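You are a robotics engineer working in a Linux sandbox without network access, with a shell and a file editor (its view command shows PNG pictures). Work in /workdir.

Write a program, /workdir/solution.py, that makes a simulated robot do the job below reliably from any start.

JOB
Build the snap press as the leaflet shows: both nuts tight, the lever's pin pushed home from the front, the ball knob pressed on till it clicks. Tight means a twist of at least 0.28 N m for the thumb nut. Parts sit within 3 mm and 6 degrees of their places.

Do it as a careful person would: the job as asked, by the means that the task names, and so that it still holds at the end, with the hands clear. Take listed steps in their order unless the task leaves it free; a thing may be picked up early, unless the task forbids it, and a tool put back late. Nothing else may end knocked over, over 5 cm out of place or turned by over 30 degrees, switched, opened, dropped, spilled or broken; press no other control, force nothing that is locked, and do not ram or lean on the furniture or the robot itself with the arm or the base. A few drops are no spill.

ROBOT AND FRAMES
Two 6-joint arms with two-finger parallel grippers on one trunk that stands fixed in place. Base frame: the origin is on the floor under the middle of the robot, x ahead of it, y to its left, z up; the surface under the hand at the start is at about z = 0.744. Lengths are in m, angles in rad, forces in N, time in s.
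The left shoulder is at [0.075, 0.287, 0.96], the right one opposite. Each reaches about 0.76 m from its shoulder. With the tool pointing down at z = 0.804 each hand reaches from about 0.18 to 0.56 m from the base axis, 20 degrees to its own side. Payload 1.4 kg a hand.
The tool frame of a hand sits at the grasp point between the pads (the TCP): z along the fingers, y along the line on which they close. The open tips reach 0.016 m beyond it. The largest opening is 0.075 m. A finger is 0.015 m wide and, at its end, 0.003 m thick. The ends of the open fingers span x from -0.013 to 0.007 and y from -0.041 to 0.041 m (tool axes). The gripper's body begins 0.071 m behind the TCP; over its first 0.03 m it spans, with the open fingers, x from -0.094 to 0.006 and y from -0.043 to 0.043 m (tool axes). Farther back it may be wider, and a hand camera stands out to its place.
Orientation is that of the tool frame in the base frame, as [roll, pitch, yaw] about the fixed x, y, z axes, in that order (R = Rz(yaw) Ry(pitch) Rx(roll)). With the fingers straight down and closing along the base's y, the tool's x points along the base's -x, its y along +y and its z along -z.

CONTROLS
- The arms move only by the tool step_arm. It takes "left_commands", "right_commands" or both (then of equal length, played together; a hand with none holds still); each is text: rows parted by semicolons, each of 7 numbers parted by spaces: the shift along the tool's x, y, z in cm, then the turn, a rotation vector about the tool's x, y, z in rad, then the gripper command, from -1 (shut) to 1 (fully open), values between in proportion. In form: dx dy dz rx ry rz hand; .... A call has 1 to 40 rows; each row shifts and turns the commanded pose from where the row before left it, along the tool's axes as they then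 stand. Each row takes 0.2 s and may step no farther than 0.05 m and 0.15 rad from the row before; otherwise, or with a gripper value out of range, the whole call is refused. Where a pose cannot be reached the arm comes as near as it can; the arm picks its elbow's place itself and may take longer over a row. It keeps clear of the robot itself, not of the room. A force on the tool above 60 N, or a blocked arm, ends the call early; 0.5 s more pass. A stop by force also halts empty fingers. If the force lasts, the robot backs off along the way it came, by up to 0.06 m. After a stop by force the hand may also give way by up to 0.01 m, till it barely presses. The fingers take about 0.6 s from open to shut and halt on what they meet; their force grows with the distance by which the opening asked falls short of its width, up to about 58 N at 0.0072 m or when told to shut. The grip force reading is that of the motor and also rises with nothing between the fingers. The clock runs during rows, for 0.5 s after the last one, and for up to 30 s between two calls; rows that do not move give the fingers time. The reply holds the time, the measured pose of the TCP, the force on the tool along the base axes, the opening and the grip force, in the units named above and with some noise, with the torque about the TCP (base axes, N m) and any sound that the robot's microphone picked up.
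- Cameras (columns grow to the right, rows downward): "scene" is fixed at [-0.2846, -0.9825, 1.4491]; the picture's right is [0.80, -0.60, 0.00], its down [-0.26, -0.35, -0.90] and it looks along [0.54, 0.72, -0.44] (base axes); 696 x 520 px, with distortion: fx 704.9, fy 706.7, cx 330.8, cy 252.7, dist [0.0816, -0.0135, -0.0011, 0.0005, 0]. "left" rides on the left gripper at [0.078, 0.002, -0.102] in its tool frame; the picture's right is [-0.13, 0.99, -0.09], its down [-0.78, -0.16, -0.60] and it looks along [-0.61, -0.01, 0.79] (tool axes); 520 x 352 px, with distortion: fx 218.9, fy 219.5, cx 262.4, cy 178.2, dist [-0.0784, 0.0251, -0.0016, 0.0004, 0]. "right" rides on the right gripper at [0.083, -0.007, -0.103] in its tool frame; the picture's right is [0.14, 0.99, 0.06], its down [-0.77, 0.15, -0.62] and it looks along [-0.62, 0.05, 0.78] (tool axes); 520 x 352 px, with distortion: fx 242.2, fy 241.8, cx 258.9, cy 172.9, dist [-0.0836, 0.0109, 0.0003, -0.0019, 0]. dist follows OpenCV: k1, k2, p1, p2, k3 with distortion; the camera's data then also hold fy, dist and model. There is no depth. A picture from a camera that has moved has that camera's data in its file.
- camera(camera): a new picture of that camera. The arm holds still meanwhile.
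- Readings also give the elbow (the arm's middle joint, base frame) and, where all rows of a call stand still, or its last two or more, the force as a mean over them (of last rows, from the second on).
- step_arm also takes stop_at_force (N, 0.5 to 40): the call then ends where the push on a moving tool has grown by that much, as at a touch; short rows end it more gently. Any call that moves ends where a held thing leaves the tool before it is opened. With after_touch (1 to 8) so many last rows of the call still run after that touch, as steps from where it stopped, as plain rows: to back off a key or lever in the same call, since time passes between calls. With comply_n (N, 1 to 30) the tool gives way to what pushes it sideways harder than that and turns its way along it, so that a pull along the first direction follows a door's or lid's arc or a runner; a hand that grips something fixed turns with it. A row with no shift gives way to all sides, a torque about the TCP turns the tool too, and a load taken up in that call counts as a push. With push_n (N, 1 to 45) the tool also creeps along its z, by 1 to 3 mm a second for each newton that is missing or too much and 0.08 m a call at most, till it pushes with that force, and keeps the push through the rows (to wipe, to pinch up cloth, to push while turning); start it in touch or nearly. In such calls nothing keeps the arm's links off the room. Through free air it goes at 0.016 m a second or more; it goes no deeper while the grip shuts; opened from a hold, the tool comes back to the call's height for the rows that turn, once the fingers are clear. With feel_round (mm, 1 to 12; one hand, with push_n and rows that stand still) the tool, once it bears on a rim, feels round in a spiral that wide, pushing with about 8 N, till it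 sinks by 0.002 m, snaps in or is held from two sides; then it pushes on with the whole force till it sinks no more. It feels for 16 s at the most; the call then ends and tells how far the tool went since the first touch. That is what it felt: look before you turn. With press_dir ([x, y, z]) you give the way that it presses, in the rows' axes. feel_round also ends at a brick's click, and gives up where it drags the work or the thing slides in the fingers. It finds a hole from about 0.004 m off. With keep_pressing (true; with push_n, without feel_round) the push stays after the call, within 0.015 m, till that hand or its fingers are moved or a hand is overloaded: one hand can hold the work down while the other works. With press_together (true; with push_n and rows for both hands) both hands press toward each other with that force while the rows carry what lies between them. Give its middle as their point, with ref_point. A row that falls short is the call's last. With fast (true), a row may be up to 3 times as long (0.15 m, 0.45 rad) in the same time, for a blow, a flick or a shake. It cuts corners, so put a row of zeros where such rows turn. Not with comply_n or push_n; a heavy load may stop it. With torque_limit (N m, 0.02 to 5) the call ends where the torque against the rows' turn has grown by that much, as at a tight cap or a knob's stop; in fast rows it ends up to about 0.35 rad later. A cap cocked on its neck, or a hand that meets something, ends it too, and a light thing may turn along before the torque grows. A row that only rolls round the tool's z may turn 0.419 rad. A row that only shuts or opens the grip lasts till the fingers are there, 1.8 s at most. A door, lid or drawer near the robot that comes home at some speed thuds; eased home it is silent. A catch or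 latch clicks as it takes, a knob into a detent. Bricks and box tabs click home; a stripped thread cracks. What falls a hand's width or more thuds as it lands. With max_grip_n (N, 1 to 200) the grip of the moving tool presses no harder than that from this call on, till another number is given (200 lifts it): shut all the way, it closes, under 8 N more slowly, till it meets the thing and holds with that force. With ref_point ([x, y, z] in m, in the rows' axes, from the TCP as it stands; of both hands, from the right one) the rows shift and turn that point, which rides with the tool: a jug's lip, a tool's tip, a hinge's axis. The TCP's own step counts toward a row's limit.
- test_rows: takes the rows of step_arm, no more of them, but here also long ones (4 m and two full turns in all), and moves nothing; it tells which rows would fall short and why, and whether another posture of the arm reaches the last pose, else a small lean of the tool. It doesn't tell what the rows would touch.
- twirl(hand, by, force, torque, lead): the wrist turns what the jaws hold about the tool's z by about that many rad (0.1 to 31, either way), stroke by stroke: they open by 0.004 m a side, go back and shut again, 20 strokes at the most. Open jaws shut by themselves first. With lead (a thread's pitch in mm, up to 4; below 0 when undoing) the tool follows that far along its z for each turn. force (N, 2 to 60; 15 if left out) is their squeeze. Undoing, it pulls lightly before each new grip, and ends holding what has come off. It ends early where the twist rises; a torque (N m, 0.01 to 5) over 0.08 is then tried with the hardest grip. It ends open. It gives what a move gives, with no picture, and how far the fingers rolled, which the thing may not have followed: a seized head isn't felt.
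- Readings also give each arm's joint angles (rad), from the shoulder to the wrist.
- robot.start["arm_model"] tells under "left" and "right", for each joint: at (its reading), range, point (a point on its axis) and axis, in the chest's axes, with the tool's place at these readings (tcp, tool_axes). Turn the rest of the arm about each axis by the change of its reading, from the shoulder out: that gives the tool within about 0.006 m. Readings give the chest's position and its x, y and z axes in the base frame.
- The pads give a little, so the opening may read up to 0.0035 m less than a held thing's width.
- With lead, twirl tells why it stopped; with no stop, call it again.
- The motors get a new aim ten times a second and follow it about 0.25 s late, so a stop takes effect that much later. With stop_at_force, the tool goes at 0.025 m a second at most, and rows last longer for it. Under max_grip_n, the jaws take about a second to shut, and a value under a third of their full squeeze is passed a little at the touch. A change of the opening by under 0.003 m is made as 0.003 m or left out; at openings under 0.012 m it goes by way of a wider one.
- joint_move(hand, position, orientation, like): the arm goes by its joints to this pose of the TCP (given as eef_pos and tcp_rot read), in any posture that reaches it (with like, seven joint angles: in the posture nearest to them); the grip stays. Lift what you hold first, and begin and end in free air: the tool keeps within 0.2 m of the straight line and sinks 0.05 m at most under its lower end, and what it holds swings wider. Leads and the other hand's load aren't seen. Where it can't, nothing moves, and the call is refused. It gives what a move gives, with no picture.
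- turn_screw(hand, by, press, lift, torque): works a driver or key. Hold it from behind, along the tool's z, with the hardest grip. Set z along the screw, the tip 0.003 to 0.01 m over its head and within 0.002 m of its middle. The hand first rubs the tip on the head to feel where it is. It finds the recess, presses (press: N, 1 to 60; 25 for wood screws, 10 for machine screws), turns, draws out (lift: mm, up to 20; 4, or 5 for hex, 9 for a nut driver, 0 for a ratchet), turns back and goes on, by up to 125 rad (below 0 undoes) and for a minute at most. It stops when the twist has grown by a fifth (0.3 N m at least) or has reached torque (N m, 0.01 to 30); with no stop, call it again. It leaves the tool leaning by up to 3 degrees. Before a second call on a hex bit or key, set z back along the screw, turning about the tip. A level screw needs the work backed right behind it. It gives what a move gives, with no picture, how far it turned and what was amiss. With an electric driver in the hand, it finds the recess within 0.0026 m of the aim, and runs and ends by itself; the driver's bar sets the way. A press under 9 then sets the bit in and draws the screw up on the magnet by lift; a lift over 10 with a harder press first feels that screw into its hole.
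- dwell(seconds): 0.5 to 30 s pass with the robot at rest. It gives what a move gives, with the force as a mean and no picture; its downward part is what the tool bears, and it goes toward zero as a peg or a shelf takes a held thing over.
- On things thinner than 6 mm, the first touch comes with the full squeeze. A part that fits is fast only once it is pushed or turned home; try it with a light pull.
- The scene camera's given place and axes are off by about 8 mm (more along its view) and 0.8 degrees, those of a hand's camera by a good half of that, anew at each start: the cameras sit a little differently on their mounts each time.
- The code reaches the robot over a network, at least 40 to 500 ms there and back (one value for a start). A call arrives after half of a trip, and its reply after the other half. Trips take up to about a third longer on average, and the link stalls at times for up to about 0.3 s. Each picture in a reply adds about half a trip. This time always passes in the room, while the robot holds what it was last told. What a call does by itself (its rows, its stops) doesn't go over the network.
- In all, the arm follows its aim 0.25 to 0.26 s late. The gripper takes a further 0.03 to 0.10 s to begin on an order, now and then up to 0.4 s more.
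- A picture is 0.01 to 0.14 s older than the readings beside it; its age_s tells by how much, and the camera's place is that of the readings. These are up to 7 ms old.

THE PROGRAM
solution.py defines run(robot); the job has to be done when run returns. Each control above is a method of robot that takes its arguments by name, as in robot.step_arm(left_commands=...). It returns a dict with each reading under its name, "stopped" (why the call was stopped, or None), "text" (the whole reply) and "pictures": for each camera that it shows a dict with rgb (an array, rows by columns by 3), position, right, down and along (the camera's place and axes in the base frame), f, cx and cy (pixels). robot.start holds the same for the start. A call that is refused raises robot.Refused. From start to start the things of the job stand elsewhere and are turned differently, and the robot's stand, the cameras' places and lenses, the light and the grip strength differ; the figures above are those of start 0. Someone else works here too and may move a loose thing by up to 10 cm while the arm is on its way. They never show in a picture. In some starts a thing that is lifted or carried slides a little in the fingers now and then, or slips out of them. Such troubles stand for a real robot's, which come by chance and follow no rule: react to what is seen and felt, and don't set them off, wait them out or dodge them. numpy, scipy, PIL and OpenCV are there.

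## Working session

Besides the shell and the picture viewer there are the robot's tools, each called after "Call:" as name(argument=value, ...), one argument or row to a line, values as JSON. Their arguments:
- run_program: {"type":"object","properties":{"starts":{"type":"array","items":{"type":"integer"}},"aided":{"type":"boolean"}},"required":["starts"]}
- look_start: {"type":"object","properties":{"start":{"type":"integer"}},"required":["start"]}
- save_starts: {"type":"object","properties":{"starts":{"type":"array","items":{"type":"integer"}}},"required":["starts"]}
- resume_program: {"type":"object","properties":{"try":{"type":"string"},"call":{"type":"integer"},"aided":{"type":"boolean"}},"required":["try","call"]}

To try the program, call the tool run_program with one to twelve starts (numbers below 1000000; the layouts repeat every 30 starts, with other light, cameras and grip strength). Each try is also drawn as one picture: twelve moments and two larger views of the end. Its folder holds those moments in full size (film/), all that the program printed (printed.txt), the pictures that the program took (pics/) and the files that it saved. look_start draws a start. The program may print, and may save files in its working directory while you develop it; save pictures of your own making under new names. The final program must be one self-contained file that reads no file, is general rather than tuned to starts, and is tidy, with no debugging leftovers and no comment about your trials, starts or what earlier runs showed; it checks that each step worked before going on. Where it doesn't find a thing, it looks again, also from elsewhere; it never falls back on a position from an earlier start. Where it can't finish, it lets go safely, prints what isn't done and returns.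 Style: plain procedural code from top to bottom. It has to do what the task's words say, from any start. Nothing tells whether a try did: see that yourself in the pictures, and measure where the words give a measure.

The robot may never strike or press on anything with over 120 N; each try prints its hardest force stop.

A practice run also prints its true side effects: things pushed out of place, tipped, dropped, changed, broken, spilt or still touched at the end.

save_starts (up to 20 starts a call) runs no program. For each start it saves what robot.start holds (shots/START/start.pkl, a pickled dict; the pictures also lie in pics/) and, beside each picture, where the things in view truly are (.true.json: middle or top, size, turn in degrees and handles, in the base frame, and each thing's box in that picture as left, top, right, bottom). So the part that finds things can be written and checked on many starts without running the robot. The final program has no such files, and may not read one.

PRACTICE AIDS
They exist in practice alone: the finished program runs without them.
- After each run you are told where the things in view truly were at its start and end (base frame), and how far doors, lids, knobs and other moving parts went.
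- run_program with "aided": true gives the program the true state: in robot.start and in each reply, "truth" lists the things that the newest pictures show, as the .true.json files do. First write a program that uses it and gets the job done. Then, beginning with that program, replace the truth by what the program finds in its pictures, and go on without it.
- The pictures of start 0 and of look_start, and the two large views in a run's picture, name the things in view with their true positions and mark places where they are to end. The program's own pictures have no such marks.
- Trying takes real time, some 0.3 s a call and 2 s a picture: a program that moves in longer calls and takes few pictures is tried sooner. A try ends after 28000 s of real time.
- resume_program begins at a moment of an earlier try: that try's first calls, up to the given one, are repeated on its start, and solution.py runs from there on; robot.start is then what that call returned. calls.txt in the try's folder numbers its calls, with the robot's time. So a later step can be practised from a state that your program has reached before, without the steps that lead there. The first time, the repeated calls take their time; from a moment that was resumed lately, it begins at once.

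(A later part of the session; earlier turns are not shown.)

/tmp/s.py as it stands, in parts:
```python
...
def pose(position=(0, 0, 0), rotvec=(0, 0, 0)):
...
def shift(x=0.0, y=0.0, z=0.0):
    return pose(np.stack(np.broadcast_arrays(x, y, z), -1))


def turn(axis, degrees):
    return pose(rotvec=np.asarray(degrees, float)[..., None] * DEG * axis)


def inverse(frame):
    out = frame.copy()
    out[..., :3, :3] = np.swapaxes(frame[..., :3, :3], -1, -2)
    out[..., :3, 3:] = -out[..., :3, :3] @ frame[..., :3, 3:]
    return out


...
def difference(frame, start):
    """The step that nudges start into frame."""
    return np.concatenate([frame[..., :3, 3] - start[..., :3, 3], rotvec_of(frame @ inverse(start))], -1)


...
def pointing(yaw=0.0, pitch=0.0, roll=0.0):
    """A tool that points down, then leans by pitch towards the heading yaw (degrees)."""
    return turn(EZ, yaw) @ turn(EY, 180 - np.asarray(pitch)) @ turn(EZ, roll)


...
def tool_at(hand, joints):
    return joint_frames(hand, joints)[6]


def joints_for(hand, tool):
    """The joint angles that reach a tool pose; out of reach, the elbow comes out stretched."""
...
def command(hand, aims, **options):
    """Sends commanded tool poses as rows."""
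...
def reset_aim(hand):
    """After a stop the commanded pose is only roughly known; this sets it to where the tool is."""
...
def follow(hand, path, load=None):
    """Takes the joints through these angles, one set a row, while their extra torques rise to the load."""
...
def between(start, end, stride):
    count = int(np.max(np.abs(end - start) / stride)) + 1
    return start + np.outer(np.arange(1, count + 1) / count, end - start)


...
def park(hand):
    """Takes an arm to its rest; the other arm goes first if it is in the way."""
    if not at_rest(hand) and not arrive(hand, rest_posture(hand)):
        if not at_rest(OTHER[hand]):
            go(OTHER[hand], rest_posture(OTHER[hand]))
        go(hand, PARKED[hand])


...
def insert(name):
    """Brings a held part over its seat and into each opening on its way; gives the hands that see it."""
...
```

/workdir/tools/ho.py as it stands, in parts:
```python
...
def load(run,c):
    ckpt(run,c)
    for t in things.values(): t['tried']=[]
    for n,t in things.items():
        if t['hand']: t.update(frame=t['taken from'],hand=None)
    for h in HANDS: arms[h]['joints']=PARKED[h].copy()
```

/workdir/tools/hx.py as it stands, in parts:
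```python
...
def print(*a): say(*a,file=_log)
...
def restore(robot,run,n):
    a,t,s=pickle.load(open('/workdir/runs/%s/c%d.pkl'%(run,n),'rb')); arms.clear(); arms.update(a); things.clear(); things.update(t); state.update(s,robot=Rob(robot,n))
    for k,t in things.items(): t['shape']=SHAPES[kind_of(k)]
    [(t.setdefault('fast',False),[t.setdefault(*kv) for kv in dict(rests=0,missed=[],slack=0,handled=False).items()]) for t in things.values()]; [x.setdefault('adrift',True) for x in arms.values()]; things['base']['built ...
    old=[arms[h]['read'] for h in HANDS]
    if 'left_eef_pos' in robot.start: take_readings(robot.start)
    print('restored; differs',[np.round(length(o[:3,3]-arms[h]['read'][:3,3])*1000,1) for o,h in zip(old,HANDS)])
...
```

```bash
cd /workdir; cat src/k_fitting.py; awk '/CHECKPOINT.*knob/{f=1} f' runs/058_start159/log.txt | sed 's/  */ /g' | cut -c1-150 | head -75
```

```text
# ---------------------------------------------------------------- fitting parts
# The joints stick and slip by more than the parts' clearance. So a part is leaned, set down short of
# its opening and dragged across it: its edge dips in, and the opening guides it.

PEGS = ('lower die', 'ram', 'lever', 'pin')
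# These have entered if they go so deep under little more than such a push.
PRESS_FITS = {'pin': (0.005, 13), 'knob': (0.011, 5)}
LEAN = 5 * DEG
# The die table goes corner first, the knob downward: the lever would give way to any other side.
WAYS_ACROSS = {'die table': turn(EZ, (45, 135, 225, 315)), 'knob': turn(EZ, (75, 90, 105))}


def over_seat(name, offset, lean=(0, 0, 0)):
    return tool_for(name, seat_of(name) @ leading_end(name) @ pose(offset, lean) @ inverse(leading_end(name)))


def move_part(name, offset, lean=(0, 0, 0), force=None):
    hand, point = things[name]['hand'], (frame_of(name) @ leading_end(name))[:3, 3]
    glide(hand, over_seat(name, offset, lean), 0.004, None if force is None else torques_for(hand, point, seat_of(name)[:3, :3] @ force))
    print('      ', (np.array(offset) * 1000).round(1), force, (offset_of(name) * 1000).round(1), rel(name)[3:].round(1), arms[hand]['force'])
    return offset_of(name)


def ways_across(name, mouth):
    """The directions in which a part can be dragged, each with its lean, the best first."""
    hand, kind = things[name]['hand'], kind_of(name)
    ways = WAYS_ACROSS.get(kind, ROUND[::2] if PINCHES[kind][0] is ROUND else TWO_WAYS)[:, :3, 0]
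    leans = np.cross(EZ, ways) * (LEAN if kind in PEGS else -LEAN)
    joints = joints_wanted(hand, over_seat(name, mouth * EZ, leans))
    gaps = gaps_of(hand, joints, arms[hand]['width'], [name])[0].min(1)
    in_plane = np.abs(ways @ (inverse(things[name]['frame'])[:3, 1]))
    order = np.argsort(in_plane - 10 * np.minimum(room_to_move(joints), 0.1) - 300 * np.minimum(gaps, 0.003))
    return [(ways[k], leans[k]) for k in order[:4] if k == order[0] or room_to_move(joints[k]) > -0.05]


def drag_in(name, mouth, way, lean, hands):
    side, hover = np.cross(EZ, way), (mouth + 0.004) * EZ - 0.003 * way
    move_part(name, offset_of(name) * (1, 1, 0) + (mouth + 0.008) * EZ, lean, np.zeros(3))
    move_part(name, hover + 0.002 * EZ, lean)
    watch(name, hands)
    for _ in range(6):
        miss = move_part(name, hover, lean) - hover
        if abs(miss @ side) < 0.0006 and length(miss) < 0.002:
            break
    aside = np.zeros(3)
    for step in range(9):
        offset = move_part(name, (mouth - 0.001) * EZ + (step - 3) * MM * way + aside, lean, 0.45 * step * way - 2.5 * EZ)
        aside -= 0.5 * side * (offset @ side)
        if offset[2] < mouth - 0.004 or offset @ way > (0.006 if name == 'pin' else 0.003):
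            break
    if length(offset[:2]) > (0.008 if offset[2] < mouth - 0.004 else 0.006 if name == 'pin' else 0.005):
        return False
    if name == 'pin':
        move_part(name, offset - 0.002 * EZ, lean, 0.2 * step * way - 7 * EZ)
    if name in PRESS_FITS:
        depth, most = PRESS_FITS[name]
        return press_in(name, mouth - depth, most + min(3 * len(things[name]['tried']), 12))
    return start_thread(name, mouth) if kind_of(name) == 'nut' else sink(name, mouth - 0.009, 3)


def sink(name, level, tries):
    """Lowers a part that has found its opening, rocking it and pressing harder where it sticks."""
    offset, stuck = offset_of(name), 0
    centre, lowest = np.clip(offset[:2], -0.001, 0.001), offset[2]
    while offset[2] > level + 0.002 and stuck < tries:
        rock = min(stuck, 3) * np.array([np.cos(2.4 * stuck), np.sin(2.4 * stuck), (-1) ** stuck])
        offset = move_part(name, (*centre, max(level, offset[2] - 0.015)), rock * DEG, rock * (0.4, 0.4, 0) - 1.5 * stuck * EZ)
        stuck, lowest = (0, offset[2]) if offset[2] < lowest - 0.0015 else (stuck + 1, lowest)
    return stuck < tries


def press_in(name, level, most):
    """Pushes a tight part in as far as a level or a click, rocking it and pushing harder where it sticks."""
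    offset = offset_of(name)
    push, centre, astray = (7, offset[:2] / 2, 0.009) if name == 'pin' else (4, np.zeros(2), 0.014)
    for step in range(30):
        if offset[2] < level or push > most or length(offset[:2]) > astray or things[name]['fast']:
            break
        rock = 1.2 * DEG * np.array([np.cos(2.4 * step), np.sin(2.4 * step), (-1) ** step]) * (offset[2] > 0.003)
        before, offset = offset, move_part(name, (*centre, offset[2] - 0.002), rock, -push * np.r_[(offset[:2] - centre) / 0.1, 1])
        push += most if state['readings']['stopped'] else 3 * (offset[2] > before[2] - 0.001)
    return offset[2] < level and length(offset[:2]) < astray or things[name]['fast']


def call_other_eye(name, mouths):
    """Brings the other hand's camera to where the part goes in; gives the hands that see it."""
    hand, form = things[name]['hand'], things[name]['shape']
    other = OTHER[hand]
    points = apply(seat_of(name) @ shift(z=mouths[-1] + 0.008), form['rim'][form['rim'][:, 2] < form['low'][2] + 20, :3] * MM)
    tools = over_seat(name, np.outer(np.linspace(0, mouths[0] + 0.02, 4), EZ))
    beside = joints_wanted(hand, np.array([*tools, backed_off(tools[0], 0.035)]))
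    return [hand] + [other] * face(other, points, 0.12 + form['high'][1] * 0.5 * MM, [camera_frame(hand)], [name], beside)


def insert(name):
    """Brings a held part over its seat and into each opening on its way; gives the hands that see it."""
    hand, mouths, outside = things[name]['hand'], np.array(SEATS[name][2]) * things[name]['size'] * MM, not is_engaged(name)
    things[name]['tried'].append(over_seat(name, np.zeros(3)))
    park(OTHER[hand])
    if outside:
        go(hand, joints_wanted(hand, over_seat(name, (mouths[0] + 0.018) * EZ)))
    hands = [hand, OTHER[hand]] if name == 'pin' else call_other_eye(name, mouths)
    watch(name, hands)
    if outside and name == 'pin' and has_turned(name):
        set_aside(name)
        raise Trouble('the pin has turned in the fingers')
    for _ in range(8 * outside):
        if length(move_part(name, (mouths[0] + 0.008) * EZ)[:2]) < 0.002:
            break
    for mouth in mouths[kind_of(name) in ('spring', 'guide bar'):]:
        ways = ways_across(name, mouth)
        for attempt in range(7):
            if attempt == 6 or not sink(name, mouth + 0.008, 6) or mouth < mouths[0] and length(offset_of(name)[:2]) > 0.013:
                draw_back(name)
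                raise Trouble('the %s does not go in' % name)
            if not attempt and offset_of(name)[2] < mouth - 0.006 or drag_in(name, mouth, *ways[attempt % len(ways)], hands):
                break
        print('entered', name, attempt + 1)
    return hands


def draw_back(name):
    """Draws a part out of its seat, pulling harder while it sticks."""
    level = (SEATS[name][2][0] + 20) * MM
    for pull in range(1, 20, 3):
        if move_part(name, offset_of(name) * (1, 1, 0) + level * EZ, force=pull * EZ)[2] > level - 0.014:
            break


CHECKPOINT 881 11 knob t=1641
pick knob left 0.8 skew 0
 look 883 l ba62 he81 sp61 pe77 ra65 nu74 lo66 pi59 gu77 di70 fe79 kn76
 look 885 l ba68 sp61 pe75 ra79 nu79 kn76
 look 889 l ba71 sp60 pe71 ra74 nu80 kn63
grip knob left w 32.6 31.2 s 0.981 [ 3.1 -4. -0.6]
 look 895 l ba68 sp55 nu77
carry knob 0.3 0.01
 look 898 l ba70 he49 nu50 gu61 le60 di84 fe85
 look 899 r le60
 [ 0. 0. 27.6] None [-0.2 4.9 31.3] [0.8 0.4 1.4] [ 1.3 0. -0.2]
 [ 0. 0. 27.6] None [-0.8 4.6 30.3] [0.7 0. 1.5] [ 0.8 1. -0.9]
 [ 0. 0. 27.6] None [-2.3 4.3 29.5] [0.3 0. 1.4] [ 1. 0.1 -0.7]
 [ 0. 0. 27.6] None [-2.9 3.7 28.9] [-0. 0. 1.7] [ 0.7 -0.9 -0.7]
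 [ 0. 0. 27.6] None [-2.9 3.7 29. ] [-0. 0. 1.6] [ 1.3 1. -1.2]
 [ 0. 0. 27.6] None [-3.2 3.4 28.7] [-0. -0. 1.5] [ 1.4 0.6 -0.1]
 [ 0. 0. 27.6] None [-3.2 3.4 28.7] [-0. -0. 1.5] [ 1.2 -0.3 -0.7]
 [ 0. 0. 27.6] None [-3.6 1.6 28.7] [ 0. -0. 1.3] [ 1.8 -0.2 0.6]
 [-3.6 1.6 27.6] [0. 0. 0.] [-7.2 1.4 27.6] [ 4.2 -1.1 1.5] [ 1.7 0. -0.1]
 [-0.8 -2.9 25.6] None [-2.8 -3.4 25.2] [ 4.6 -1.1 1.2] [1. 0.5 0.8]
 look 910 l ba68 he65 nu62 gu50 le54 di66
 look 911 r le58
 [-0.8 -2.9 23.6] None [-5.8 -2.1 23.3] [ 4.7 -1.2 1.3] [ 0.5 0.3 -0.1]
 [-0.8 -2.9 23.6] None [-3.6 -3. 23.4] [ 4.8 -1.2 1. ] [-1.9 -0.4 -0.7]
 [-0.8 -2.9 23.6] None [-4.1 -3.2 23.2] [ 4.7 -1.2 1.1] [-0.8 -0.5 -1. ]
 [-0.8 -2.9 23.6] None [-4.2 -2.3 23.3] [ 4.7 -1.2 1.4] [ 0.6 -0.5 -0.2]
 [-0.8 -2.9 23.6] None [-4.1 -2.4 23.5] [ 4.8 -1.3 1.2] [ 1.8 0.6 -0.9]
 [-0.8 -2.9 23.6] None [-4.3 -1.9 23.5] [ 4.8 -1.3 1.2] [ 0.9 0. -0.4]
 [-0.8 -2.9 18.6] [ 0. 0. -2.5] [-5.7 -1.7 19.1] [ 4.6 -1.6 1.8] [ 1.3 2.9 -0.5]
 [ 1.9 -2.6 18.6] [ 0.116 0.435 -2.5 ] [ 0.1 -2.6 19.3] [ 5. -1.3 1.4] [-0.9 2.7 0.6]
 [ 1.8 -1.5 18.6] [ 0.233 0.869 -2.5 ] [ 0. -2.1 19.3] [ 5. -1.4 1.2] [0.5 4.2 0.7]
 [ 1.8 -0.5 18.6] [ 0.349 1.304 -2.5 ] [-0.8 1.1 19.5] [ 5. -1.6 1. ] [0.1 3.7 1.2]
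 [ 2.6 0.3 18.6] [ 0.466 1.739 -2.5 ] [-0.1 2.9 19.7] [ 5.1 -1.6 1.3] [-1.7 2.3 0.6]
 [ 3.2 1.2 18.6] [ 0.582 2.173 -2.5 ] [ 0.9 4.9 20. ] [ 5.2 -1.5 1.4] [-0.3 2.8 0.1]
 [ 0. 0. 18.] [-0.035 -0.195 -4. ] [-2.6 1.9 19.2] [ 1.8 -0.2 2.9] [-1.5 4.5 0.2]
 [ 0. 0. 17.2] [ 0.181 -0.132 -7. ] [-2.3 2. 18.6] [-0.3 0.2 0.2] [0.1 5.9 0.8]
 [-2.3 2. 27.6] [0. 0. 0.] [-6. -0.1 25.6] [4.6 0.3 1.3] [ 0.5 -0.3 -0.1]
 [-0. -3. 25.6] None [-2.7 -4.1 25.6] [4.7 0.1 1. ] [ 0.5 0.2 -1. ]
 look 928 l ba65 he59 nu62 gu45 le59 di64 fe63
 look 929 r le66
 [-0. -3. 23.6] None [-4.5 -2.5 23.4] [ 5. -0.1 1.1] [-1.6 -1.1 -0.6]
 [-0. -3. 23.6] None [-3.6 -3.1 23.3] [5. 0.1 1. ] [-0.7 -1.3 0.4]
 [-0. -3. 23.6] None [-3.7 -1.5 23.3] [5. 0.1 1.2] [-0.4 0. 0. ]
 [-0. -3. 23.6] None [-4. -1.9 23.4] [5. 0.1 1.3] [ 0.4 0.4 -0.5]
 [-0. -3. 23.6] None [-2. -4.3 23.4] [5. 0.1 1.2] [-0.8 -0.3 -1.1]
 [-0. -3. 23.6] None [-3.7 -2.9 23.2] [4.9 0.1 1.5] [ 1.2 -0.1 0.4]
 [-0. -3. 18.6] [ 0. 0. -2.5] [-4.2 -2.7 19.2] [ 4.8 -0.2 1.8] [ 0.6 3.2 -0.9]
 [ 2.1 -2. 18.6] [ 0. 0.45 -2.5 ] [-2.3 -1.7 19.5] [ 4.9 -0.2 1.6] [-2.4 3.4 -0.3]
 [ 3.2 -1. 18.6] [ 0. 0.9 -2.5] [-1.1 -0.6 19.4] [ 4.8 -0.2 1.9] [-1.9 3.9 1.4]
 [ 3.8 -0. 18.6] [ 0. 1.35 -2.5 ] [-1.5 2.9 20. ] [ 5.1 -0.2 1.8] [0. 3.5 0.5]
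 [ 4.6 1. 18.6] [ 0. 1.8 -2.5] [-0.3 4.2 20.2] [ 5.2 -0.2 1.9] [-0.9 2.8 1. ]
 [ 0. 0. 18.2] [ 0.013 -0.169 -4. ] [-3.6 1.6 19.7] [ 1.4 -0.3 2.7] [ 0.1 4.3 -0.5]
 [ 0. 0. 17.7] [ 0.252 -0.11 -7. ] [-3.1 2.5 19.2] [-0.6 0.5 0.2] [-0.3 5.7 -0.2]
 [-3.1 2.5 27.6] [0. 0. 0.] [-7.3 0.3 26. ] [4.5 1.5 1.3] [ 1.2 -0.7 -0.9]
 [ 0.8 -2.9 25.6] None [-1.8 -3.1 25.3] [4.6 1.3 1.1] [0.5 0.5 0. ]
 look 945 l ba67 he53 sp68 nu58 gu58 le54 di81 fe83
 look 946 r le63
 [ 0.8 -2.9 23.6] None [-5.5 -0.5 23.9] [4.7 1.2 1.8] [ 0.1 0.4 -1.2]
 [ 0.8 -2.9 23.6] None [-2.1 -2.9 24.2] [5. 1.2 1.3] [-0.5 -0.1 -0.5]
 [ 0.8 -2.9 23.6] None [-4. -2.2 23.7] [4.9 1.5 1.5] [ 0.7 -0.1 0.2]
 [ 0.8 -2.9 23.6] None [-5.4 -1.2 23.6] [4.8 1.4 2. ] [ 0.4 0.8 -1.3]
 [ 0.8 -2.9 23.6] None [-3. -2.9 23.6] [4.8 1.2 1.5] [ 0.1 0. -0.3]
 [ 0.8 -2.9 23.6] None [-6.5 0.1 23.6] [4.8 1.4 1.9] [-1.4 -0.2 0.8]
 [ 0.8 -2.9 18.6] [-0. 0. -2.5] [-3.2 -2.4 19.4] [4.5 1.2 1.7] [-0.7 2.2 -0.7]
 [ 2.3 -1.4 18.6] [-0.116 0.435 -2.5 ] [-2.3 -1.2 19.9] [4.7 1.1 1.8] [ 0.1 2.8 -0.1]
 [ 3.3 -0.2 18.6] [-0.233 0.869 -2.5 ] [-2.1 0.2 19.9] [4.7 1.1 1.9] [-0.6 3.6 0.7]
 [ 4. 1.1 18.6] [-0.349 1.304 -2.5 ] [-1.3 1.8 19.8] [4.7 1.2 2.2] [-1.7 3.8 0.6]
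 [ 4.1 2.1 18.6] [-0.466 1.739 -2.5 ] [-2.1 3.4 20.1] [5.1 1.2 2.2] [0.6 3.6 1.1]
 [ 0. 0. 18.1] [ 0.084 -0.138 -4. ] [-5.4 3.8 19.6] [ 1.9 -0. 3.1] [0.6 4.7 0.1]
 [ 0. 0. 17.6] [ 0.375 -0.265 -7. ] [-3.6 1. 18.7] [-0.7 0.5 0.3] [-0.1 7.1 -0.9]
 [-3.6 1. 27.6] [0. 0. 0.] [-9.2 0.9 25.8] [ 4. -1. 1.6] [ 0.8 -0.1 -1.2]
 [-0.8 -2.9 25.6] None [-3.8 -4.1 24.8] [ 4.7 -1.1 1. ] [ 0. 0.3 -0.2]
 look 962 l ba67 he65 sp67 nu57 gu52 le55 di73
 look 963 r le62
 [-0.8 -2.9 23.6] None [-4.3 -2.7 23.3] [ 4.8 -1.3 1.3] [-1.6 0.6 -0.3]
```

```bash
cd /workdir/tools; python - <<'E'
from lib import *
for f in sorted(glob.glob('/workdir/runs/058_start159/s[01]*.pkl')):
    n=int(f[-8:-4])
    if 870<n<1050 or n>1240:
        D=pickle.load(open(f,'rb')); a=D['arms']['left']
        if D['hand']=='left':
            lead=joints_for('left',a['aim'])-a['joints']
            print(n,(a['bias']*1000).round().astype(int),'lead',(lead*1000).round().astype(int),a['adrift'],a['joints'].round(2))
E
cd ..; awk '/CHECKPOINT.*knob/{f=1} f' runs/058_start159/log.txt | sed 's/  */ /g' | cut -c1-150 | tail -62 | head -40
```

```text
878 [ -9  -3  16 -20   1 -11] lead [ -1 -15   8 -27  -6   0] False [-0.23  0.59 -0.23  1.   -0.74  1.22]
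881 [ -9  -1  14 -18   2  -9] lead [ -3  32 -24  -7  12   5] False [-0.72  0.75 -0.54  1.24 -0.3   1.67]
883 [ -8   1  12 -18   3  -8] lead [ -9  37 -14 -20  11 -10] False [-0.99  0.41  0.51 -0.15 -0.06  0.01]
885 [ -7   3  10 -18   5  -7] lead [-10  44 -32 -25  15  -3] False [-1.    0.61  0.42 -0.25 -0.05  0.  ]
889 [ -7   9   4 -20   7  -7] lead [ -6  39 -29 -29  13  -6] False [-1.    0.73  0.34 -0.28 -0.04  0.  ]
895 [ -7  15  -2 -18   7  -6] lead [ -6  10 -26 -14   6  -5] False [-1.    0.71  0.33 -0.25 -0.04  0.  ]
898 [ -7  13   0 -20   5  -8] lead [ -2   4  36 -57   2 -19] False [ 0.09  0.62  0.1   0.72 -0.78 -1.42]
910 [-13  -3  14 -20   0 -20] lead [-18 -18  17 -53   8 -29] False [ 0.05  0.53  0.24  0.58 -0.76 -1.56]
928 [-13  -3  17 -20   2 -20] lead [-19 -14  13 -50  10 -28] False [ 0.06  0.54  0.22  0.61 -0.76 -1.53]
945 [-12  -3  19 -20   2 -20] lead [-18   7  15 -46   8 -26] False [ 0.06  0.57  0.17  0.66 -0.77 -1.49]
962 [-13  -3  19 -20   1 -20] lead [-17 -13  15 -51   7 -29] False [ 0.05  0.52  0.26  0.56 -0.76 -1.56]
980 [-12  -3  20 -20   1 -18] lead [-17 -17  14 -42   7 -19] False [ 0.06  0.55  0.22  0.61 -0.76 -1.54]
996 [-11  -2  19 -20   0 -18] lead [-10  -7   9 -35  -8 -18] False [ 0.06  0.56  0.18  0.65 -0.77 -1.51]
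1010 [-12  -2  19 -20  -3 -19] lead [ -4   9  22 -47 -10 -12] False [ 0.11  0.64  0.17  0.65 -0.86 -1.43]
1023 [-13   0  18 -20  -2 -19] lead [-17  12  29 -77  -7 -37] False [ 0.12  0.58  0.35  0.25 -0.96 -1.26]
1035 [-16   5  15 -20   7 -20] lead [-22  -6   9 -60  16 -31] False [ 0.07  0.47  0.51 -0.01 -0.85 -1.39]
1257 [-15  16   6 -20  12 -17] lead [-22  38  -7 -44  17 -14] False [-0.71  0.35  0.9  -0.37 -0.03  0.  ]
1263 [-15  18   4 -20  12 -17] lead [ -9  17  -5 -21  10 -10] False [-0.71  0.26  0.97 -0.36 -0.03  0.01]
1265 [-14  19   2 -19  12 -16] lead [ -6  16 -23 -13   8  -7] False [-0.71  0.25  0.53  0.39 -0.03  0.05]
1267 [-14  19   0 -20  12 -15] lead [-19  32  -8 -29  15 -20] False [-0.71  0.42  0.56  0.22 -0.03  0.04]
1271 [-13  20  -6 -20  12 -16] lead [-14  33 -21 -24  11 -13] False [-0.71  0.52  0.54  0.12 -0.02  0.03]
1276 [-13  20  -7 -20   9 -15] lead [-12   8 -18 -21   9 -14] False [-0.71  0.5   0.52  0.16 -0.02  0.03]
1277 [-13  20  -7 -20   9 -15] lead [-12   8 -18 -21   9 -14] False [-0.71  0.5   0.52  0.16 -0.02  0.03]
1285 [-13  18  -7 -20   8 -15] lead [-16  17  16 -66  -6 -51] False [ 0.14  0.93  0.02  0.69 -1.3  -1.34]
1297 [ -9   0  11 -20  -6 -20] lead [-17 -28  27 -60   0 -45] False [ 0.11  0.95 -0.19  1.08 -1.13 -1.28]
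1314 [-10  -2  13 -20  -6 -20] lead [-32 -14  32 -83  -7 -55] False [ 0.05  0.96 -0.16  1.01 -1.21 -1.35]
1317 [-10  -2  13 -20  -6 -20] lead [-18 -28  42 -56  -7 -42] False [ 0.05  0.95 -0.13  0.99 -1.22 -1.36]
1320 [-10  -2  13 -20  -6 -20] lead [-13 -23  36 -45   0 -29] False [ 0.05  0.94 -0.11  0.97 -1.22 -1.38]
1325 [ -9  -3  15 -20  -5 -20] lead [ -2   2  20 -55  -1 -27] False [ 0.11  0.97 -0.26  1.31 -1.19 -1.19]
 [ 0.7 1.5 40. ] [0. 0. 1.] [-0.5 6.8 39. ] [-0.2 0. 1.4] [-0.5 0.2 0.7]
Trying again: the knob does not go in
aside knob 3.1
 look 1257 l ba67 sp71 gu74 le77 di72 fe85
 look 1263 l ba67 sp68 sp75 pe77 ra79 gu72 le74 di64 fe71
confirm knob [0.68] [-136.2 147.4 -93.4 83.7 43.2 -41.6]
pick knob left 1.0 skew 0
 look 1265 l ba66 sp66 sp77 pe69 ra68 gu78 le63 di62 kn75
 look 1267 l ba67 sp68 sp75 pe80 le72 kn73
 look 1271 l ba67 sp64 pe85 gu41 kn76
grip knob left w 32.6 31.2 s 0.982 [ 1. -0.6 0.7]
 look 1276 l ba66 sp66 gu66 le80 di60 fe53
 look 1277 l ba66 sp63 gu71 le83 di60 fe64 kn84
 look 1280 r he57 nu41 le51 kn58
bore 0.27 9.0 0.44
carry knob 0.6 0.01
 look 1285 l he65 nu63 pi63 gu66 le60 di81 fe71
 look 1286 r nu45 le68
 [ 0. 0. 27.6] None [-0.8 4.1 26.4] [0.2 0.9 0.6] [-0.2 0.2 1. ]
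 [ 0. 0. 27.6] None [-1.4 3.7 26.3] [0.2 0.7 1. ] [ 0.4 0.5 -0.8]
 [ 0. 0. 27.6] None [-1.4 3.6 26.3] [0.2 0.7 1. ] [ 0.3 1. -0.4]
 [ 0. 0. 27.6] None [-1.7 3.5 26.4] [0.1 0.7 1.4] [-1.3 0.4 0. ]
 [ 0. 0. 27.6] None [-2.2 3.5 26.4] [0.1 0.7 1.3] [ 1. -0.2 -0.7]
 [ 0. 0. 27.6] None [-2.2 3.1 26.8] [0. 0.6 1.6] [ 1.5 1.1 -1.2]
 [ 0. 0. 27.6] None [-2.6 3. 27.7] [0. 0.5 2. ] [ 0.7 0.2 -0.9]
 [ 0. 0. 27.6] None [-3.2 3.1 27.6] [-0. 0.5 1.9] [ 0.5 0.5 -0.1]
 [-3.2 3.1 27.6] [0. 0. 0.] [-4.5 3.8 29. ] [4.3 0.1 1.1] [ 1.2 0.7 -0.6]
 [-0. -3. 25.6] None [-0.7 -1.4 26.7] [4.6 0.3 0.9] [ 0.3 -0.7 -0.5]
 look 1297 l he78 nu68 pi75 le46 di83 fe71
 look 1298 r nu55 le67
 [-0. -3. 23.6] None [-0.4 -3.5 24.6] [4.6 0.4 0.6] [-0.1 0. 0.6]
 [-0. -3. 18.6] [ 0. 0. -2.5] [-2. -3.1 18.4] [4.7 0.2 1.2] [1.7 5.6 0.1]
 [ 1. -2. 18.6] [ 0. 0.45 -2.5 ] [-2.7 -2.9 18.9] [4.9 0.3 1.5] [-0.6 1.6 -0.2]
 [ 2.3 -1. 18.6] [ 0. 0.9 -2.5] [-2.2 -0.5 12.1] [5.1 1.3 1.3] [-1.5 -0.1 1.4]
 [ 0. 0. 10.1] [ 0.088 0.021 -4. ] [-5.5 -1.1 2.7] [0.3 1.1 2.7] [0.2 0.3 0. ]
entered knob 1
 [0. 0. 0.7] [ 0.218 0.045 -4. ] [-4.7 -1.2 0.1] [-0.4 0.7 1.7] [ 1.1 4.6 -0.2]
 [ 0. 0. -1.9] [ 0.189 0.047 -4. ] [-4. -0.9 -0.2] [-0.4 0.1 1.8] [0.8 6.9 1. ]
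 [ 0. 0. -2.2] [ 0.283 0.063 -7. ] [-3.8 -1.1 -0.1] [-0.4 0.1 1.5] [1.1 9.1 0. ]
 [ 0. 0. -2.1] [ 0.383 0.106 -10. ] [-4.2 -1.2 -0.9] [-0.5 -0. 1.4] [ 0.2 10.8 0.1]
```

```bash
cd /workdir/tools; python - <<'E'
from lib import *
last=None
for f in sorted(glob.glob('/workdir/runs/058_start159/s[01]*.pkl')):
    n=int(f[-8:-4])
    if 380<n<880:
        D=pickle.load(open(f,'rb')); a=D['arms']['left']
        if D['hand']=='left' and (last is None or np.abs(a['bias']-last).max()>0.003):
            lead=joints_for('left',a['aim'])-a['joints']; last=a['bias']
            print(n,(a['bias']*1000).round().astype(int),'lead',(lead*1000).round().astype(int),a['adrift'],a['joints'].round(2))
for d in sorted(glob.glob('/workdir/runs/05[78]*')):
    out={h:[] for h in HANDS}; B={h:[] for h in HANDS}
    for f in sorted(glob.glob(d+'/s[01]*.pkl')):
        D=pickle.load(open(f,'rb')); h=D['hand']; b=D['arms'][h]['bias']; out[h].append('#' if np.abs(b).max()>0.0195 else '+' if np.abs(b).max()>0.015 else '.'); B[h].append(b)
    for h in HANDS:
        s=''.join(out[h])
        if s.count('#')>3: print(d[-3:],h[0],s[::2],(np.median(B[h],0)*1000).round().astype(int))
E
grep -h -o "[^|]*joints allow[^|]*" /workdir/runs/0[01]*/printed.txt /workdir/runs/01*/log.txt 2>/dev/null | sed 's/[0-9.]\+/N/g' | sort | uniq -c | sort -rn | head -5
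```

```text
383 [-1  3 -9 -1  1 -2] lead [ -9  14  -3 -10  -9   1] False [-0.3   0.36  0.4   0.71 -0.73  1.97]
406 [-1  0 -6 -4  3 -3] lead [  3  10   7 -13   8   2] False [ 0.18  1.08 -0.65  0.81  0.24 -0.61]
410 [-1  1 -3 -8  4 -3] lead [  5  13  -5 -16   6   4] False [ 0.18  1.15 -0.68  0.77  0.24 -0.61]
416 [-3  2 -7 -7  3 -2] lead [ -5   5 -15 -27  -1  -9] False [-0.41  0.37  0.69  0.21 -0.22  0.57]
426 [-2  3 -8 -4  1 -3] lead [-9 19 -7  4 -4 -7] False [-0.26  0.92 -0.28  1.11 -0.17 -0.77]
435 [ -2   4 -12   0  -1  -3] lead [ -2 -25 -20  37 -14  -4] False [-0.27  0.95 -0.23  1.04 -0.17 -0.79]
445 [ -1   4 -12 -10   6   1] lead [  7   4 -27 -58  14  17] False [-0.83  0.42  0.34 -0.25  0.75 -0.41]
456 [  0   2 -12 -20   7   5] lead [ -5   6 -29 -67  16   7] False [-0.89  0.46  0.54 -0.72  0.86 -0.27]
491 [  0   4 -13 -14   5   2] lead [  2  14  -4 -12  -2 -10] False [-0.04  0.57  0.3  -0.15 -0.84 -0.26]
593 [ -4   2  -5 -11   7 -10] lead [-14  12  -3  -6   7 -17] False [-0.42  0.87 -0.76  1.39  0.13 -1.23]
610 [ -8   3  -4 -15   6  -9] lead [ -7  33 -19 -33   4  -3] False [-0.83  0.35  0.61 -0.27 -0.22  1.1 ]
764 [-10  -1   0 -17   5 -11] lead [ -6   2  30 -46  -8  -8] False [ 0.39  0.3   0.52  0.52 -0.72  1.24]
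770 [-12   0   5 -20   6 -14] lead [-19  16  12 -43  12 -22] False [ 0.31  0.5   0.61  0.16 -0.72  1.14]
778 [-12   1   8 -20   5 -14] lead [-12   1  15 -40 -14   1] False [-0.27  0.61 -0.28  1.01 -0.74  1.19]
790 [ -9  -3  16 -20   4 -13] lead [-16 -28  24 -48 -23 -16] False [-0.26  0.68 -0.36  1.1  -0.76  1.19]
878 [ -9  -3  16 -20   1 -11] lead [ -1 -15   8 -27  -6   0] False [-0.23  0.59 -0.23  1.   -0.74  1.22]
149 l ............+.........+.+..........++++#++......++++++++#++++++#### [-2 -2 -9  1  0 -1]
163 l ...................................############## [ 1 -3 -5 -3 -1  0]
165 l ...............................+++.+##++#................ [ 0  0 -9  2 -1  0]
169 r ................................................##+...++ [-2 -4 -4 -2 -2 -2]
170 l ..........................................+#++#+####+.... [ 0 -4 -3 -3  1 -1]
180 l ......................................####+.............. [ 0 -4 -4 -3  0  0]
180 r ..........................+++++++#########............ [ 2  1 -8  0  2  0]
144 r ............................++...+##++.+.+++.#+##... [-1 -4  3 -7  2 -2]
148 l .................................+......++++##....+..++ [-1 -2 -5 -1 -1 -2]
151 l ..................................+++.......++...+++#######+..... [ -5  -6   1 -10   0  -4]
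155 r .............#+++#+..................++............ [ 0 -5 -8  3 -1 -2]
157 l ...................................##++####+##+## [-2  1 -6 -2  0 -1]
159 l ....................................#+....+######+++############+##### [ -3   1  -6 -10   2  -2]
161 l ..........................##++###++##+................... [ 0 -3 -7  0 -1 -2]
164 l .........................................+++#######++++# [-1 -1 -8  0  0 -2]
166 r ...................+++##+++................++#+++ [ 2  2 -9 -3  0  1]
     29    [N]  left joints allow a turn about the tool's z of: [N, -N]
     12    [N]  right joints allow a turn about the tool's z of: [N, -N]
      1 left joints allow a turn about the tool's z of: [N, -N]
```

```bash
cd /workdir; cat > solution.py <<'E'
import sys; sys.path.insert(0,'/workdir/tools')
from hx import *
def run(robot):
    restore(robot,'058_start159',881)
    park('right'); park('left')
    for hand in HANDS:
        arm=arms[hand]; q=joints_for(hand,shift(0.38,0.3*np.sign(FOOT[hand][1]),1.02)@pointing(0,30)); go(hand,q)
        def measure(tag):
            out=[]
            for s in (1,-1,1,-1):
                follow(hand,[q+s*0.06],np.zeros(6)); follow(hand,between(q+s*0.06,q,0.012),np.zeros(6))
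                out.append(np.r_[joints_for(hand,arm['aim'])-arm['joints'],difference(inverse(arm['read'])@arm['aim'],pose())])
            print(hand,tag,(np.mean(out,0)*1000).round().astype(int),(arm['bias']*1000).round())
        measure('before'); reset_aim(hand); measure('after'); reset_aim(hand); measure('again')
        T=tool_at(hand,q); stroke=joints_for(hand,pose(T[:3,3])@turn(EZ,np.arange(-45,46,7.5))@pose(-T[:3,3])@T)
        for _ in range(12): follow(hand,stroke,np.zeros(6)); follow(hand,stroke[::-1],np.zeros(6))
        measure('strokes'); park(hand)
E
```

```text
(no output)
```

Call:
resume_program(
  try="058_start159",
  call=881,
)

```text
start 159: the program ran to its end; ended at 1951 s after 121 calls; force stops 0; side effects: none; picture: runs/061_start159/film.png
truly, at the start (base frame, m): die table middle [0.673, 0.374, 0.75], turned -125.0 degrees; edge fence middle [0.615, -0.344, 0.756], turned 72.0 degrees; lower die middle [0.527, -0.193, 0.777], turned -48.0 degrees; return spring middle [0.456, -0.166, 0.791], turned -102.0 degrees; return spring middle [0.433, -0.274, 0.791], turned -102.0 degrees; guide bar middle [0.368, 0.259, 0.766], turned -52.0 degrees; ram middle [0.526, -0.307, 0.796], turned -179.0 degrees; press head middle [0.595, 0.442, 0.758], turned 46.0 degrees; press lever middle [0.451, 0.306, 0.769], turned -179.0 degrees; pivot pin middle [0.527, -0.25, 0.772], turned -34.0 degrees; thumb nut middle [0.444, -0.22, 0.773], turned -29.0 degrees; thumb nut middle [0.421, -0.328, 0.773], turned 87.0 degrees; ball knob middle [0.342, -0.138, 0.758], turned -55.0 degrees; tension disc middle [0.409, -0.459, 0.77], turned -74.0 degrees; cone spring middle [0.426, -0.514, 0.776], turned -74.0 degrees;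 peg board middle [0.447, -0.478, 0.758], turned -74.0 degrees
truly, at the end (base frame, m): die table middle [0.483, 0.02, 0.767], turned 90.0 degrees; lower die middle [0.484, 0.02, 0.773], turned -56.0 degrees; return spring middle [0.483, -0.049, 0.785], turned 60.0 degrees; return spring middle [0.485, 0.09, 0.785], turned -62.0 degrees; guide bar middle [0.483, 0.02, 0.816], turned -90.0 degrees; ram middle [0.483, 0.02, 0.84], turned -147.0 degrees; press head middle [0.484, 0.021, 0.874], turned -91.0 degrees; press lever middle [0.482, 0.071, 0.89], turned 91.0 degrees; pivot pin middle [0.478, -0.003, 0.893], turned 90.0 degrees; thumb nut middle [0.484, 0.089, 0.866], turned -24.0 degrees; thumb nut middle [0.483, -0.049, 0.866], turned 136.0 degrees; ball knob middle [0.342, -0.138, 0.758], turned -55.0 degrees; tension disc middle [0.409, -0.459, 0.77], turned -74.0 degrees; felt washer middle [0.469, -0.441, 0.77], turned -74.0 degrees; parts board middle [0.456, 0.295, 0.751], turned -74.0 degrees; peg board middle [0.439, -0.247, 0.757], turned -102.0 degrees
```

```bash
cd /workdir; cat runs/061_start159/log.txt | cut -c1-200
```

```text
restored; differs [np.float64(0.3), np.float64(0.2)]
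left before [-19 -13  30 -32  12 -15   3  -5   4  -2  -6   2] [-12.  -4.  18. -20.   5. -12.]
left after [-2 -6 -2 -5  3  1 -1  0 -1 -2 -5  2] [-12.  -4.  18. -20.   5. -12.]
left again [ 0 -4 -4 -3  1  1 -1  0 -1  0 -3  1] [-12.  -4.  18. -20.   5. -12.]
left strokes [ -1  18 -21  -3   3  -2  -4   0   3  -3   3  -1] [-12.  -4.  18. -20.   5. -12.]
right before [ -2 -13  13 -11   6  -2   3   0   0  -5  -2  -1] [  1.  -9.   7. -13.   1.   2.]
right after [ 0 -3 -5 -4  1 -1 -1  0  0 -1 -3 -1] [  1.  -9.   7. -13.   1.   2.]
right again [ 1 -3 -3 -2 -1  1  0  0  0  0  1 -1] [  1.  -9.   7. -13.   1.   2.]
right strokes [ 12  11 -36  15 -10   6  -6   2  -3   4  -1  -4] [  1.  -9.   7. -13.   1.   2.]
```

```bash
cd /workdir; cat > solution.py <<'E'
import sys; sys.path.insert(0,'/workdir/tools')
from hx import *
def run(robot):
    restore(robot,'058_start159',881)
    park('right'); park('left')
    for hand in HANDS:
        arm=arms[hand]; arm['bias']=np.zeros(6); q=joints_for(hand,shift(0.38,0.3*np.sign(FOOT[hand][1]),1.02)@pointing(0,30)); go(hand,q)
        def measure(tag):
            out=[]
            for s in (1,-1):
                follow(hand,[q+s*0.06],np.zeros(6)); follow(hand,between(q+s*0.06,q,0.012),np.zeros(6))
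                out.append(difference(arm['aim'],arm['read']))
            print(hand,tag,(np.mean(out,0)*1000).round(1))
        T=tool_at(hand,q)
        def trial(tag,aims,n=10):
            reset_aim(hand)
            for _ in range(n): command(hand,aims); command(hand,aims[::-1])
            if hand=='left' and tag=='yaw': print(state['readings']['text'])
            measure(tag)
        trial('none',[T],0)
        trial('still',[T])
        trial('shift',shift(y=np.arange(-0.06,0.061,0.02))@T)
        trial('roll',T@turn(EZ,np.arange(-45,46,7.5)))
        trial('yaw',pose(T[:3,3])@turn(EZ,np.arange(-45,46,7.5))@pose(-T[:3,3])@T)
        trial('yaw small',pose(T[:3,3])@turn(EZ,np.arange(-12,13,2))@pose(-T[:3,3])@T)
        park(hand)
E
```

```text
(no output)
```

Call:
resume_program(
  try="058_start159",
  call=881,
)

```text
start 159: the program ran to its end; ended at 2300 s after 265 calls; force stops 0; side effects: none; picture: runs/062_start159/film.png
truly, at the start (base frame, m): die table middle [0.673, 0.374, 0.75], turned -125.0 degrees; edge fence middle [0.615, -0.344, 0.756], turned 72.0 degrees; lower die middle [0.527, -0.193, 0.777], turned -48.0 degrees; return spring middle [0.456, -0.166, 0.791], turned -102.0 degrees; return spring middle [0.433, -0.274, 0.791], turned -102.0 degrees; guide bar middle [0.368, 0.259, 0.766], turned -52.0 degrees; ram middle [0.526, -0.307, 0.796], turned -179.0 degrees; press head middle [0.595, 0.442, 0.758], turned 46.0 degrees; press lever middle [0.451, 0.306, 0.769], turned -179.0 degrees; pivot pin middle [0.527, -0.25, 0.772], turned -34.0 degrees; thumb nut middle [0.444, -0.22, 0.773], turned -29.0 degrees; thumb nut middle [0.421, -0.328, 0.773], turned 87.0 degrees; ball knob middle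 [0.342, -0.138, 0.758], turned -55.0 degrees; tension disc middle [0.409, -0.459, 0.77], turned -74.0 degrees; cone spring middle [0.426, -0.514, 0.776], turned -74.0 degrees; peg board middle [0.447, -0.478, 0.758], turned -74.0 degrees
truly, at the end (base frame, m): die table middle [0.483, 0.02, 0.767], turned 90.0 degrees; lower die middle [0.484, 0.02, 0.773], turned -56.0 degrees; return spring middle [0.483, -0.049, 0.785], turned 60.0 degrees; return spring middle [0.485, 0.09, 0.785], turned -62.0 degrees; guide bar middle [0.483, 0.02, 0.816], turned -90.0 degrees; ram middle [0.483, 0.02, 0.84], turned -147.0 degrees; press head middle [0.484, 0.021, 0.874], turned -91.0 degrees; press lever middle [0.482, 0.071, 0.89], turned 91.0 degrees; pivot pin middle [0.478, -0.003, 0.893], turned 90.0 degrees; thumb nut middle [0.484, 0.089, 0.866], turned -24.0 degrees; thumb nut middle [0.483, -0.049, 0.866], turned 136.0 degrees; ball knob middle [0.342, -0.138, 0.758], turned -55.0 degrees; tension disc middle [0.409, -0.459, 0.77], turned -74.0 degrees; parts board middle [0.456, 0.295, 0.751], turned -74.0 degrees; felt washer middle [0.469, -0.441, 0.77], turned -74.0 degrees; peg board middle [0.439, -0.247, 0.757], turned -102.0 degrees
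```

```bash
cd /workdir; cat runs/062_start159/log.txt | cut -c1-200
```

```text
restored; differs [np.float64(0.2), np.float64(0.1)]
left none [-0.1 -0.4  0.1 -1.1 -0.6 -1.5]
left still [ 1.1  0.8  2.   0.6 -6.1  1.7]
left shift [ 0.5  0.5  0.6  1.1 -2.1  0.9]
left roll [ 0.7 -0.3  1.   0.7 -1.1 -0.4]
time: 1886.7
left_eef_pos: [0.3784, 0.3001, 1.0196]
left_tcp_rot: [3.138, 0.52, 2.36]
left_ft_force: [-2.2, -0.8, -1.2]
left_ft_torque: [0.0, -0.02, 0.04]
left_width: 0.0748
left_grip_force: 0.1
left_joint angles: [-0.106, -0.028, 0.0, 1.712, 1.108, 1.176, -0.819]
left_elbow: [0.073, 0.301, 1.224]
right_eef_pos: [0.3248, -0.3408, 1.0355]
right_tcp_rot: [-3.131, 0.15, 2.971]
right_ft_force: [-0.1, -0.2, 0.1]
right_ft_torque: [-0.01, 0.01, -0.01]
right_width: 0.0262
right_grip_force: 0.0
right_joint angles: [-0.148, 0.037, 0.0, 1.552, 1.405, 1.585, 0.024]
right_elbow: [0.0891, -0.304, 1.224]
left joints allow a turn about the tool's z of: [1.222, -3.142]
chest position: [-0.0, 0.0, 0.9598]
chest axes: [[1.0, 0.0, 0.0], [0.0, 1.0, 0.0], [0.0, 0.0, 1.0]]
left yaw [-0.2 -0.3  0.7 -0.7 -2.6 -0.1]
left yaw small [ 0.6 -0.9  0.4  0.7 -2.1  0.7]
right none [ 0.9  0.1  1.   1.1 -5.1  1.3]
right still [ 0.5  0.6  1.2  1.1 -2.1 -1.2]
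right shift [-0.4 -0.  -0.5 -1.5  1.9  1.9]
right roll [ 0.6 -0.2  0.9  1.1 -3.1  0.8]
right yaw [ 0.7  0.  -0.  -1.2 -2.1  0.1]
right yaw small [ 0.4  0.4  0.7  1.9 -2.6  3.4]
```

```bash
cd /workdir; python - <<'E'
s=open('solution.py').read()
a=s.index("        def trial"); 
s=s[:a]+'''        def trial(tag,aims,n=1):
            reset_aim(hand); command(hand,[T])
            for _ in range(n): command(hand,aims)
            measure(tag)
        trial('tiny',[*(shift(y=np.arange(120)*0.00004)@T),T])
        trial('small',[*(shift(y=np.arange(39)*0.0004)@T),T])
        def at(y,axis,a): return pose(T[:3,3]+y*EY)@turn(axis,a)@pose(-T[:3,3])@T
        trial('mixed z',[at(0.01,EZ,7.5),at(0.01,EZ,0),T]*12)
        trial('mixed x',[at(0.01,EX,7.5),at(0.01,EX,0),T]*12)
        trial('mixed calls',[at(0.01,EZ,7.5),at(0.01,EZ,0),T],12)
        trial('mixed far',[at(0.045,EZ,7.5),at(0.045,EZ,0),T]*4)
        stroke=joints_for(hand,pose(T[:3,3])@turn(EZ,np.arange(-45,46,7.5))@pose(-T[:3,3])@T)
        reset_aim(hand)
        for k in range(3):
            for _ in range(1+3*k): follow(hand,stroke,np.zeros(6)); follow(hand,stroke[::-1],np.zeros(6))
            measure('strokes')
        park(hand)
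'''
open('solution.py','w').write(s)
E
```

```text
(no output)
```

Call:
resume_program(
  try="058_start159",
  call=881,
)

```text
start 159: the program ran to its end; ended at 2139 s after 191 calls; force stops 0; side effects: none; picture: runs/063_start159/film.png
truly, at the start (base frame, m): die table middle [0.673, 0.374, 0.75], turned -125.0 degrees; edge fence middle [0.615, -0.344, 0.756], turned 72.0 degrees; lower die middle [0.527, -0.193, 0.777], turned -48.0 degrees; return spring middle [0.456, -0.166, 0.791], turned -102.0 degrees; return spring middle [0.433, -0.274, 0.791], turned -102.0 degrees; guide bar middle [0.368, 0.259, 0.766], turned -52.0 degrees; ram middle [0.526, -0.307, 0.796], turned -179.0 degrees; press head middle [0.595, 0.442, 0.758], turned 46.0 degrees; press lever middle [0.451, 0.306, 0.769], turned -179.0 degrees; pivot pin middle [0.527, -0.25, 0.772], turned -34.0 degrees; thumb nut middle [0.444, -0.22, 0.773], turned -29.0 degrees; thumb nut middle [0.421, -0.328, 0.773], turned 87.0 degrees; ball knob middle [0.342, -0.138, 0.758], turned -55.0 degrees; tension disc middle [0.409, -0.459, 0.77], turned -74.0 degrees; cone spring middle [0.426, -0.514, 0.776], turned -74.0 degrees; peg board middle [0.447, -0.478, 0.758], turned -74.0 degrees
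truly, at the end (base frame, m): die table middle [0.483, 0.02, 0.767], turned 90.0 degrees; lower die middle [0.484, 0.02, 0.773], turned -56.0 degrees; return spring middle [0.483, -0.049, 0.785], turned 60.0 degrees; return spring middle [0.485, 0.09, 0.785], turned -62.0 degrees; guide bar middle [0.483, 0.02, 0.816], turned -90.0 degrees; ram middle [0.483, 0.02, 0.84], turned -147.0 degrees; press head middle [0.484, 0.021, 0.874], turned -91.0 degrees; press lever middle [0.482, 0.071, 0.89], turned 91.0 degrees; pivot pin middle [0.478, -0.003, 0.893], turned 90.0 degrees; thumb nut middle [0.484, 0.089, 0.866], turned -24.0 degrees; thumb nut middle [0.483, -0.049, 0.866], turned 136.0 degrees; ball knob middle [0.342, -0.138, 0.758], turned -55.0 degrees; tension disc middle [0.409, -0.459, 0.77], turned -74.0 degrees; parts board middle [0.456, 0.295, 0.751], turned -74.0 degrees; felt washer middle [0.469, -0.441, 0.77], turned -74.0 degrees; peg board middle [0.439, -0.247, 0.757], turned -102.0 degrees
```

```bash
cd /workdir; cat runs/063_start159/log.txt | cut -c1-200; sed -n 1,75p src/a_geometry.py
```

```text
restored; differs [np.float64(0.2), np.float64(0.1)]
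left tiny [-0.   5.1  0.5  2.  -3.6  1.4]
left small [ 0.7  0.7  0.4 -0.7 -4.6 -0.6]
left mixed z [ 0.9  0.9  2.   1.1 -8.1 -0.6]
left mixed x [ 0.5  0.2  0.6  1.6 -1.1  0.1]
left mixed calls [ 0.3 -0.3  0.4  2.5 -3.6 -1.4]
left mixed far [ 0.4  0.4  0.4  0.2 -4.6 -0.6]
left strokes [ 1.4 -0.   1.3  1.9 -2.6  0.8]
left strokes [ 2.8  1.9 -0.7 -0.2  2.9 -0.9]
left strokes [ 8.4  1.   0.3 -4.2  2.9 -3.3]
right tiny [ 0.4  5.3  0.6  0.7 -1.8  1.7]
right small [ 0.1  0.3  0.7  0.3 -2.3  1.5]
right mixed z [-0.1  0.   1.2  0.2 -5.3  0.5]
right mixed x [ 1.5 -0.   0.9  0.3  0.7  1.6]
right mixed calls [-0.   0.5 -0.   1.1  0.7 -2.1]
right mixed far [ 0.7  0.2 -0.1  2.9 -0.3  3.6]
right strokes [ 0.   0.8 -0.9  2.   0.7  1.5]
right strokes [ 3.6  1.1  0.5 -4.1  1.7 -0.6]
right strokes [ 8.8  1.1  1.1 -7.6  1.2 -1. ]
"""Builds the snap press with two arms, guided by the hand cameras.

The parts are modelled by their edges. A Kalman filter fits these edges to every picture and so
keeps track of the parts and of the errors of the arms' readings. Grasps and paths are searched
against the same models. Poses are 4 x 4 matrices; shapes are given in mm, all else is in m.
"""
import itertools
import re

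import cv2
import numpy as np
from scipy.spatial import ConvexHull
from scipy.spatial.distance import cdist
from scipy.spatial.transform import Rotation

HANDS = ('left', 'right')
OTHER = {'left': 'right', 'right': 'left'}
DEG = np.pi / 180
MM = 0.001
EX, EY, EZ = np.eye(3)

# ---------------------------------------------------------------- poses


def pose(position=(0, 0, 0), rotvec=(0, 0, 0)):
    position, rotvec = np.broadcast_arrays(np.asarray(position, float), np.asarray(rotvec, float))
    out = np.zeros(position.shape[:-1] + (4, 4))
    out[..., :3, :3] = Rotation.from_rotvec(np.array(rotvec).reshape(-1, 3)).as_matrix().reshape(out[..., :3, :3].shape)
    out[..., :3, 3] = position
    out[..., 3, 3] = 1
    return out


def shift(x=0.0, y=0.0, z=0.0):
    return pose(np.stack(np.broadcast_arrays(x, y, z), -1))


def turn(axis, degrees):
    return pose(rotvec=np.asarray(degrees, float)[..., None] * DEG * axis)


def inverse(frame):
    out = frame.copy()
    out[..., :3, :3] = np.swapaxes(frame[..., :3, :3], -1, -2)
    out[..., :3, 3:] = -out[..., :3, :3] @ frame[..., :3, 3:]
    return out


def apply(frame, points):
    return points @ np.swapaxes(frame[..., :3, :3], -1, -2) + frame[..., None, :3, 3]


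def rotvec_of(frame):
    return Rotation.from_matrix(frame[..., :3, :3].reshape(-1, 3, 3)).as_rotvec().reshape(frame.shape[:-2] + (3,))


def nudged(frame, step):
    """Shifts a frame by step[:3] and turns it about its own origin by step[3:], in the outer axes."""
    out = pose(rotvec=step[..., 3:6]) @ frame
    out[..., :3, 3] = frame[..., :3, 3] + step[..., :3]
    return out


def difference(frame, start):
    """The step that nudges start into frame."""
    return np.concatenate([frame[..., :3, 3] - start[..., :3, 3], rotvec_of(frame @ inverse(start))], -1)


def length(vectors):
    return np.sqrt((vectors * vectors).sum(-1))


def unit(vectors):
    return vectors / (length(vectors)[..., None] + 1e-12)
```

```bash
cd /workdir; python - <<'E'
s=open('solution.py').read()
a=s.index("        trial('tiny'"); 
s=s[:a]+'''        if hand=='left':
            for d in (0.07,0.14,0.19,0.24,0.33): trial('y %.2f x100'%d,[*(shift(y=np.arange(101)*d*MM)@T),T])
            trial('y .04 with x 1 x100',[*(shift(np.arange(101)%2*MM,np.arange(101)*0.04*MM)@T),T])
            trial('y .04 with turn x100',[*(shift(y=np.arange(101)*0.04*MM)@T@turn(EX,np.arange(101)%2)),T])
        else:
            for d in (0.4,0.7,1.4,2.4,4.4): trial('rz %.1f x60'%d,[*(pose(T[:3,3])@turn(EZ,np.arange(61)*d*MM/DEG)@pose(-T[:3,3])@T),T])
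            trial('rz .4 with shift x60',[*(shift(np.arange(61)%2*MM)@pose(T[:3,3])@turn(EZ,np.arange(61)*0.4*MM/DEG)@pose(-T[:3,3])@T),T])
        park(hand)
'''
open('solution.py','w').write(s)
E
```

```text
(no output)
```

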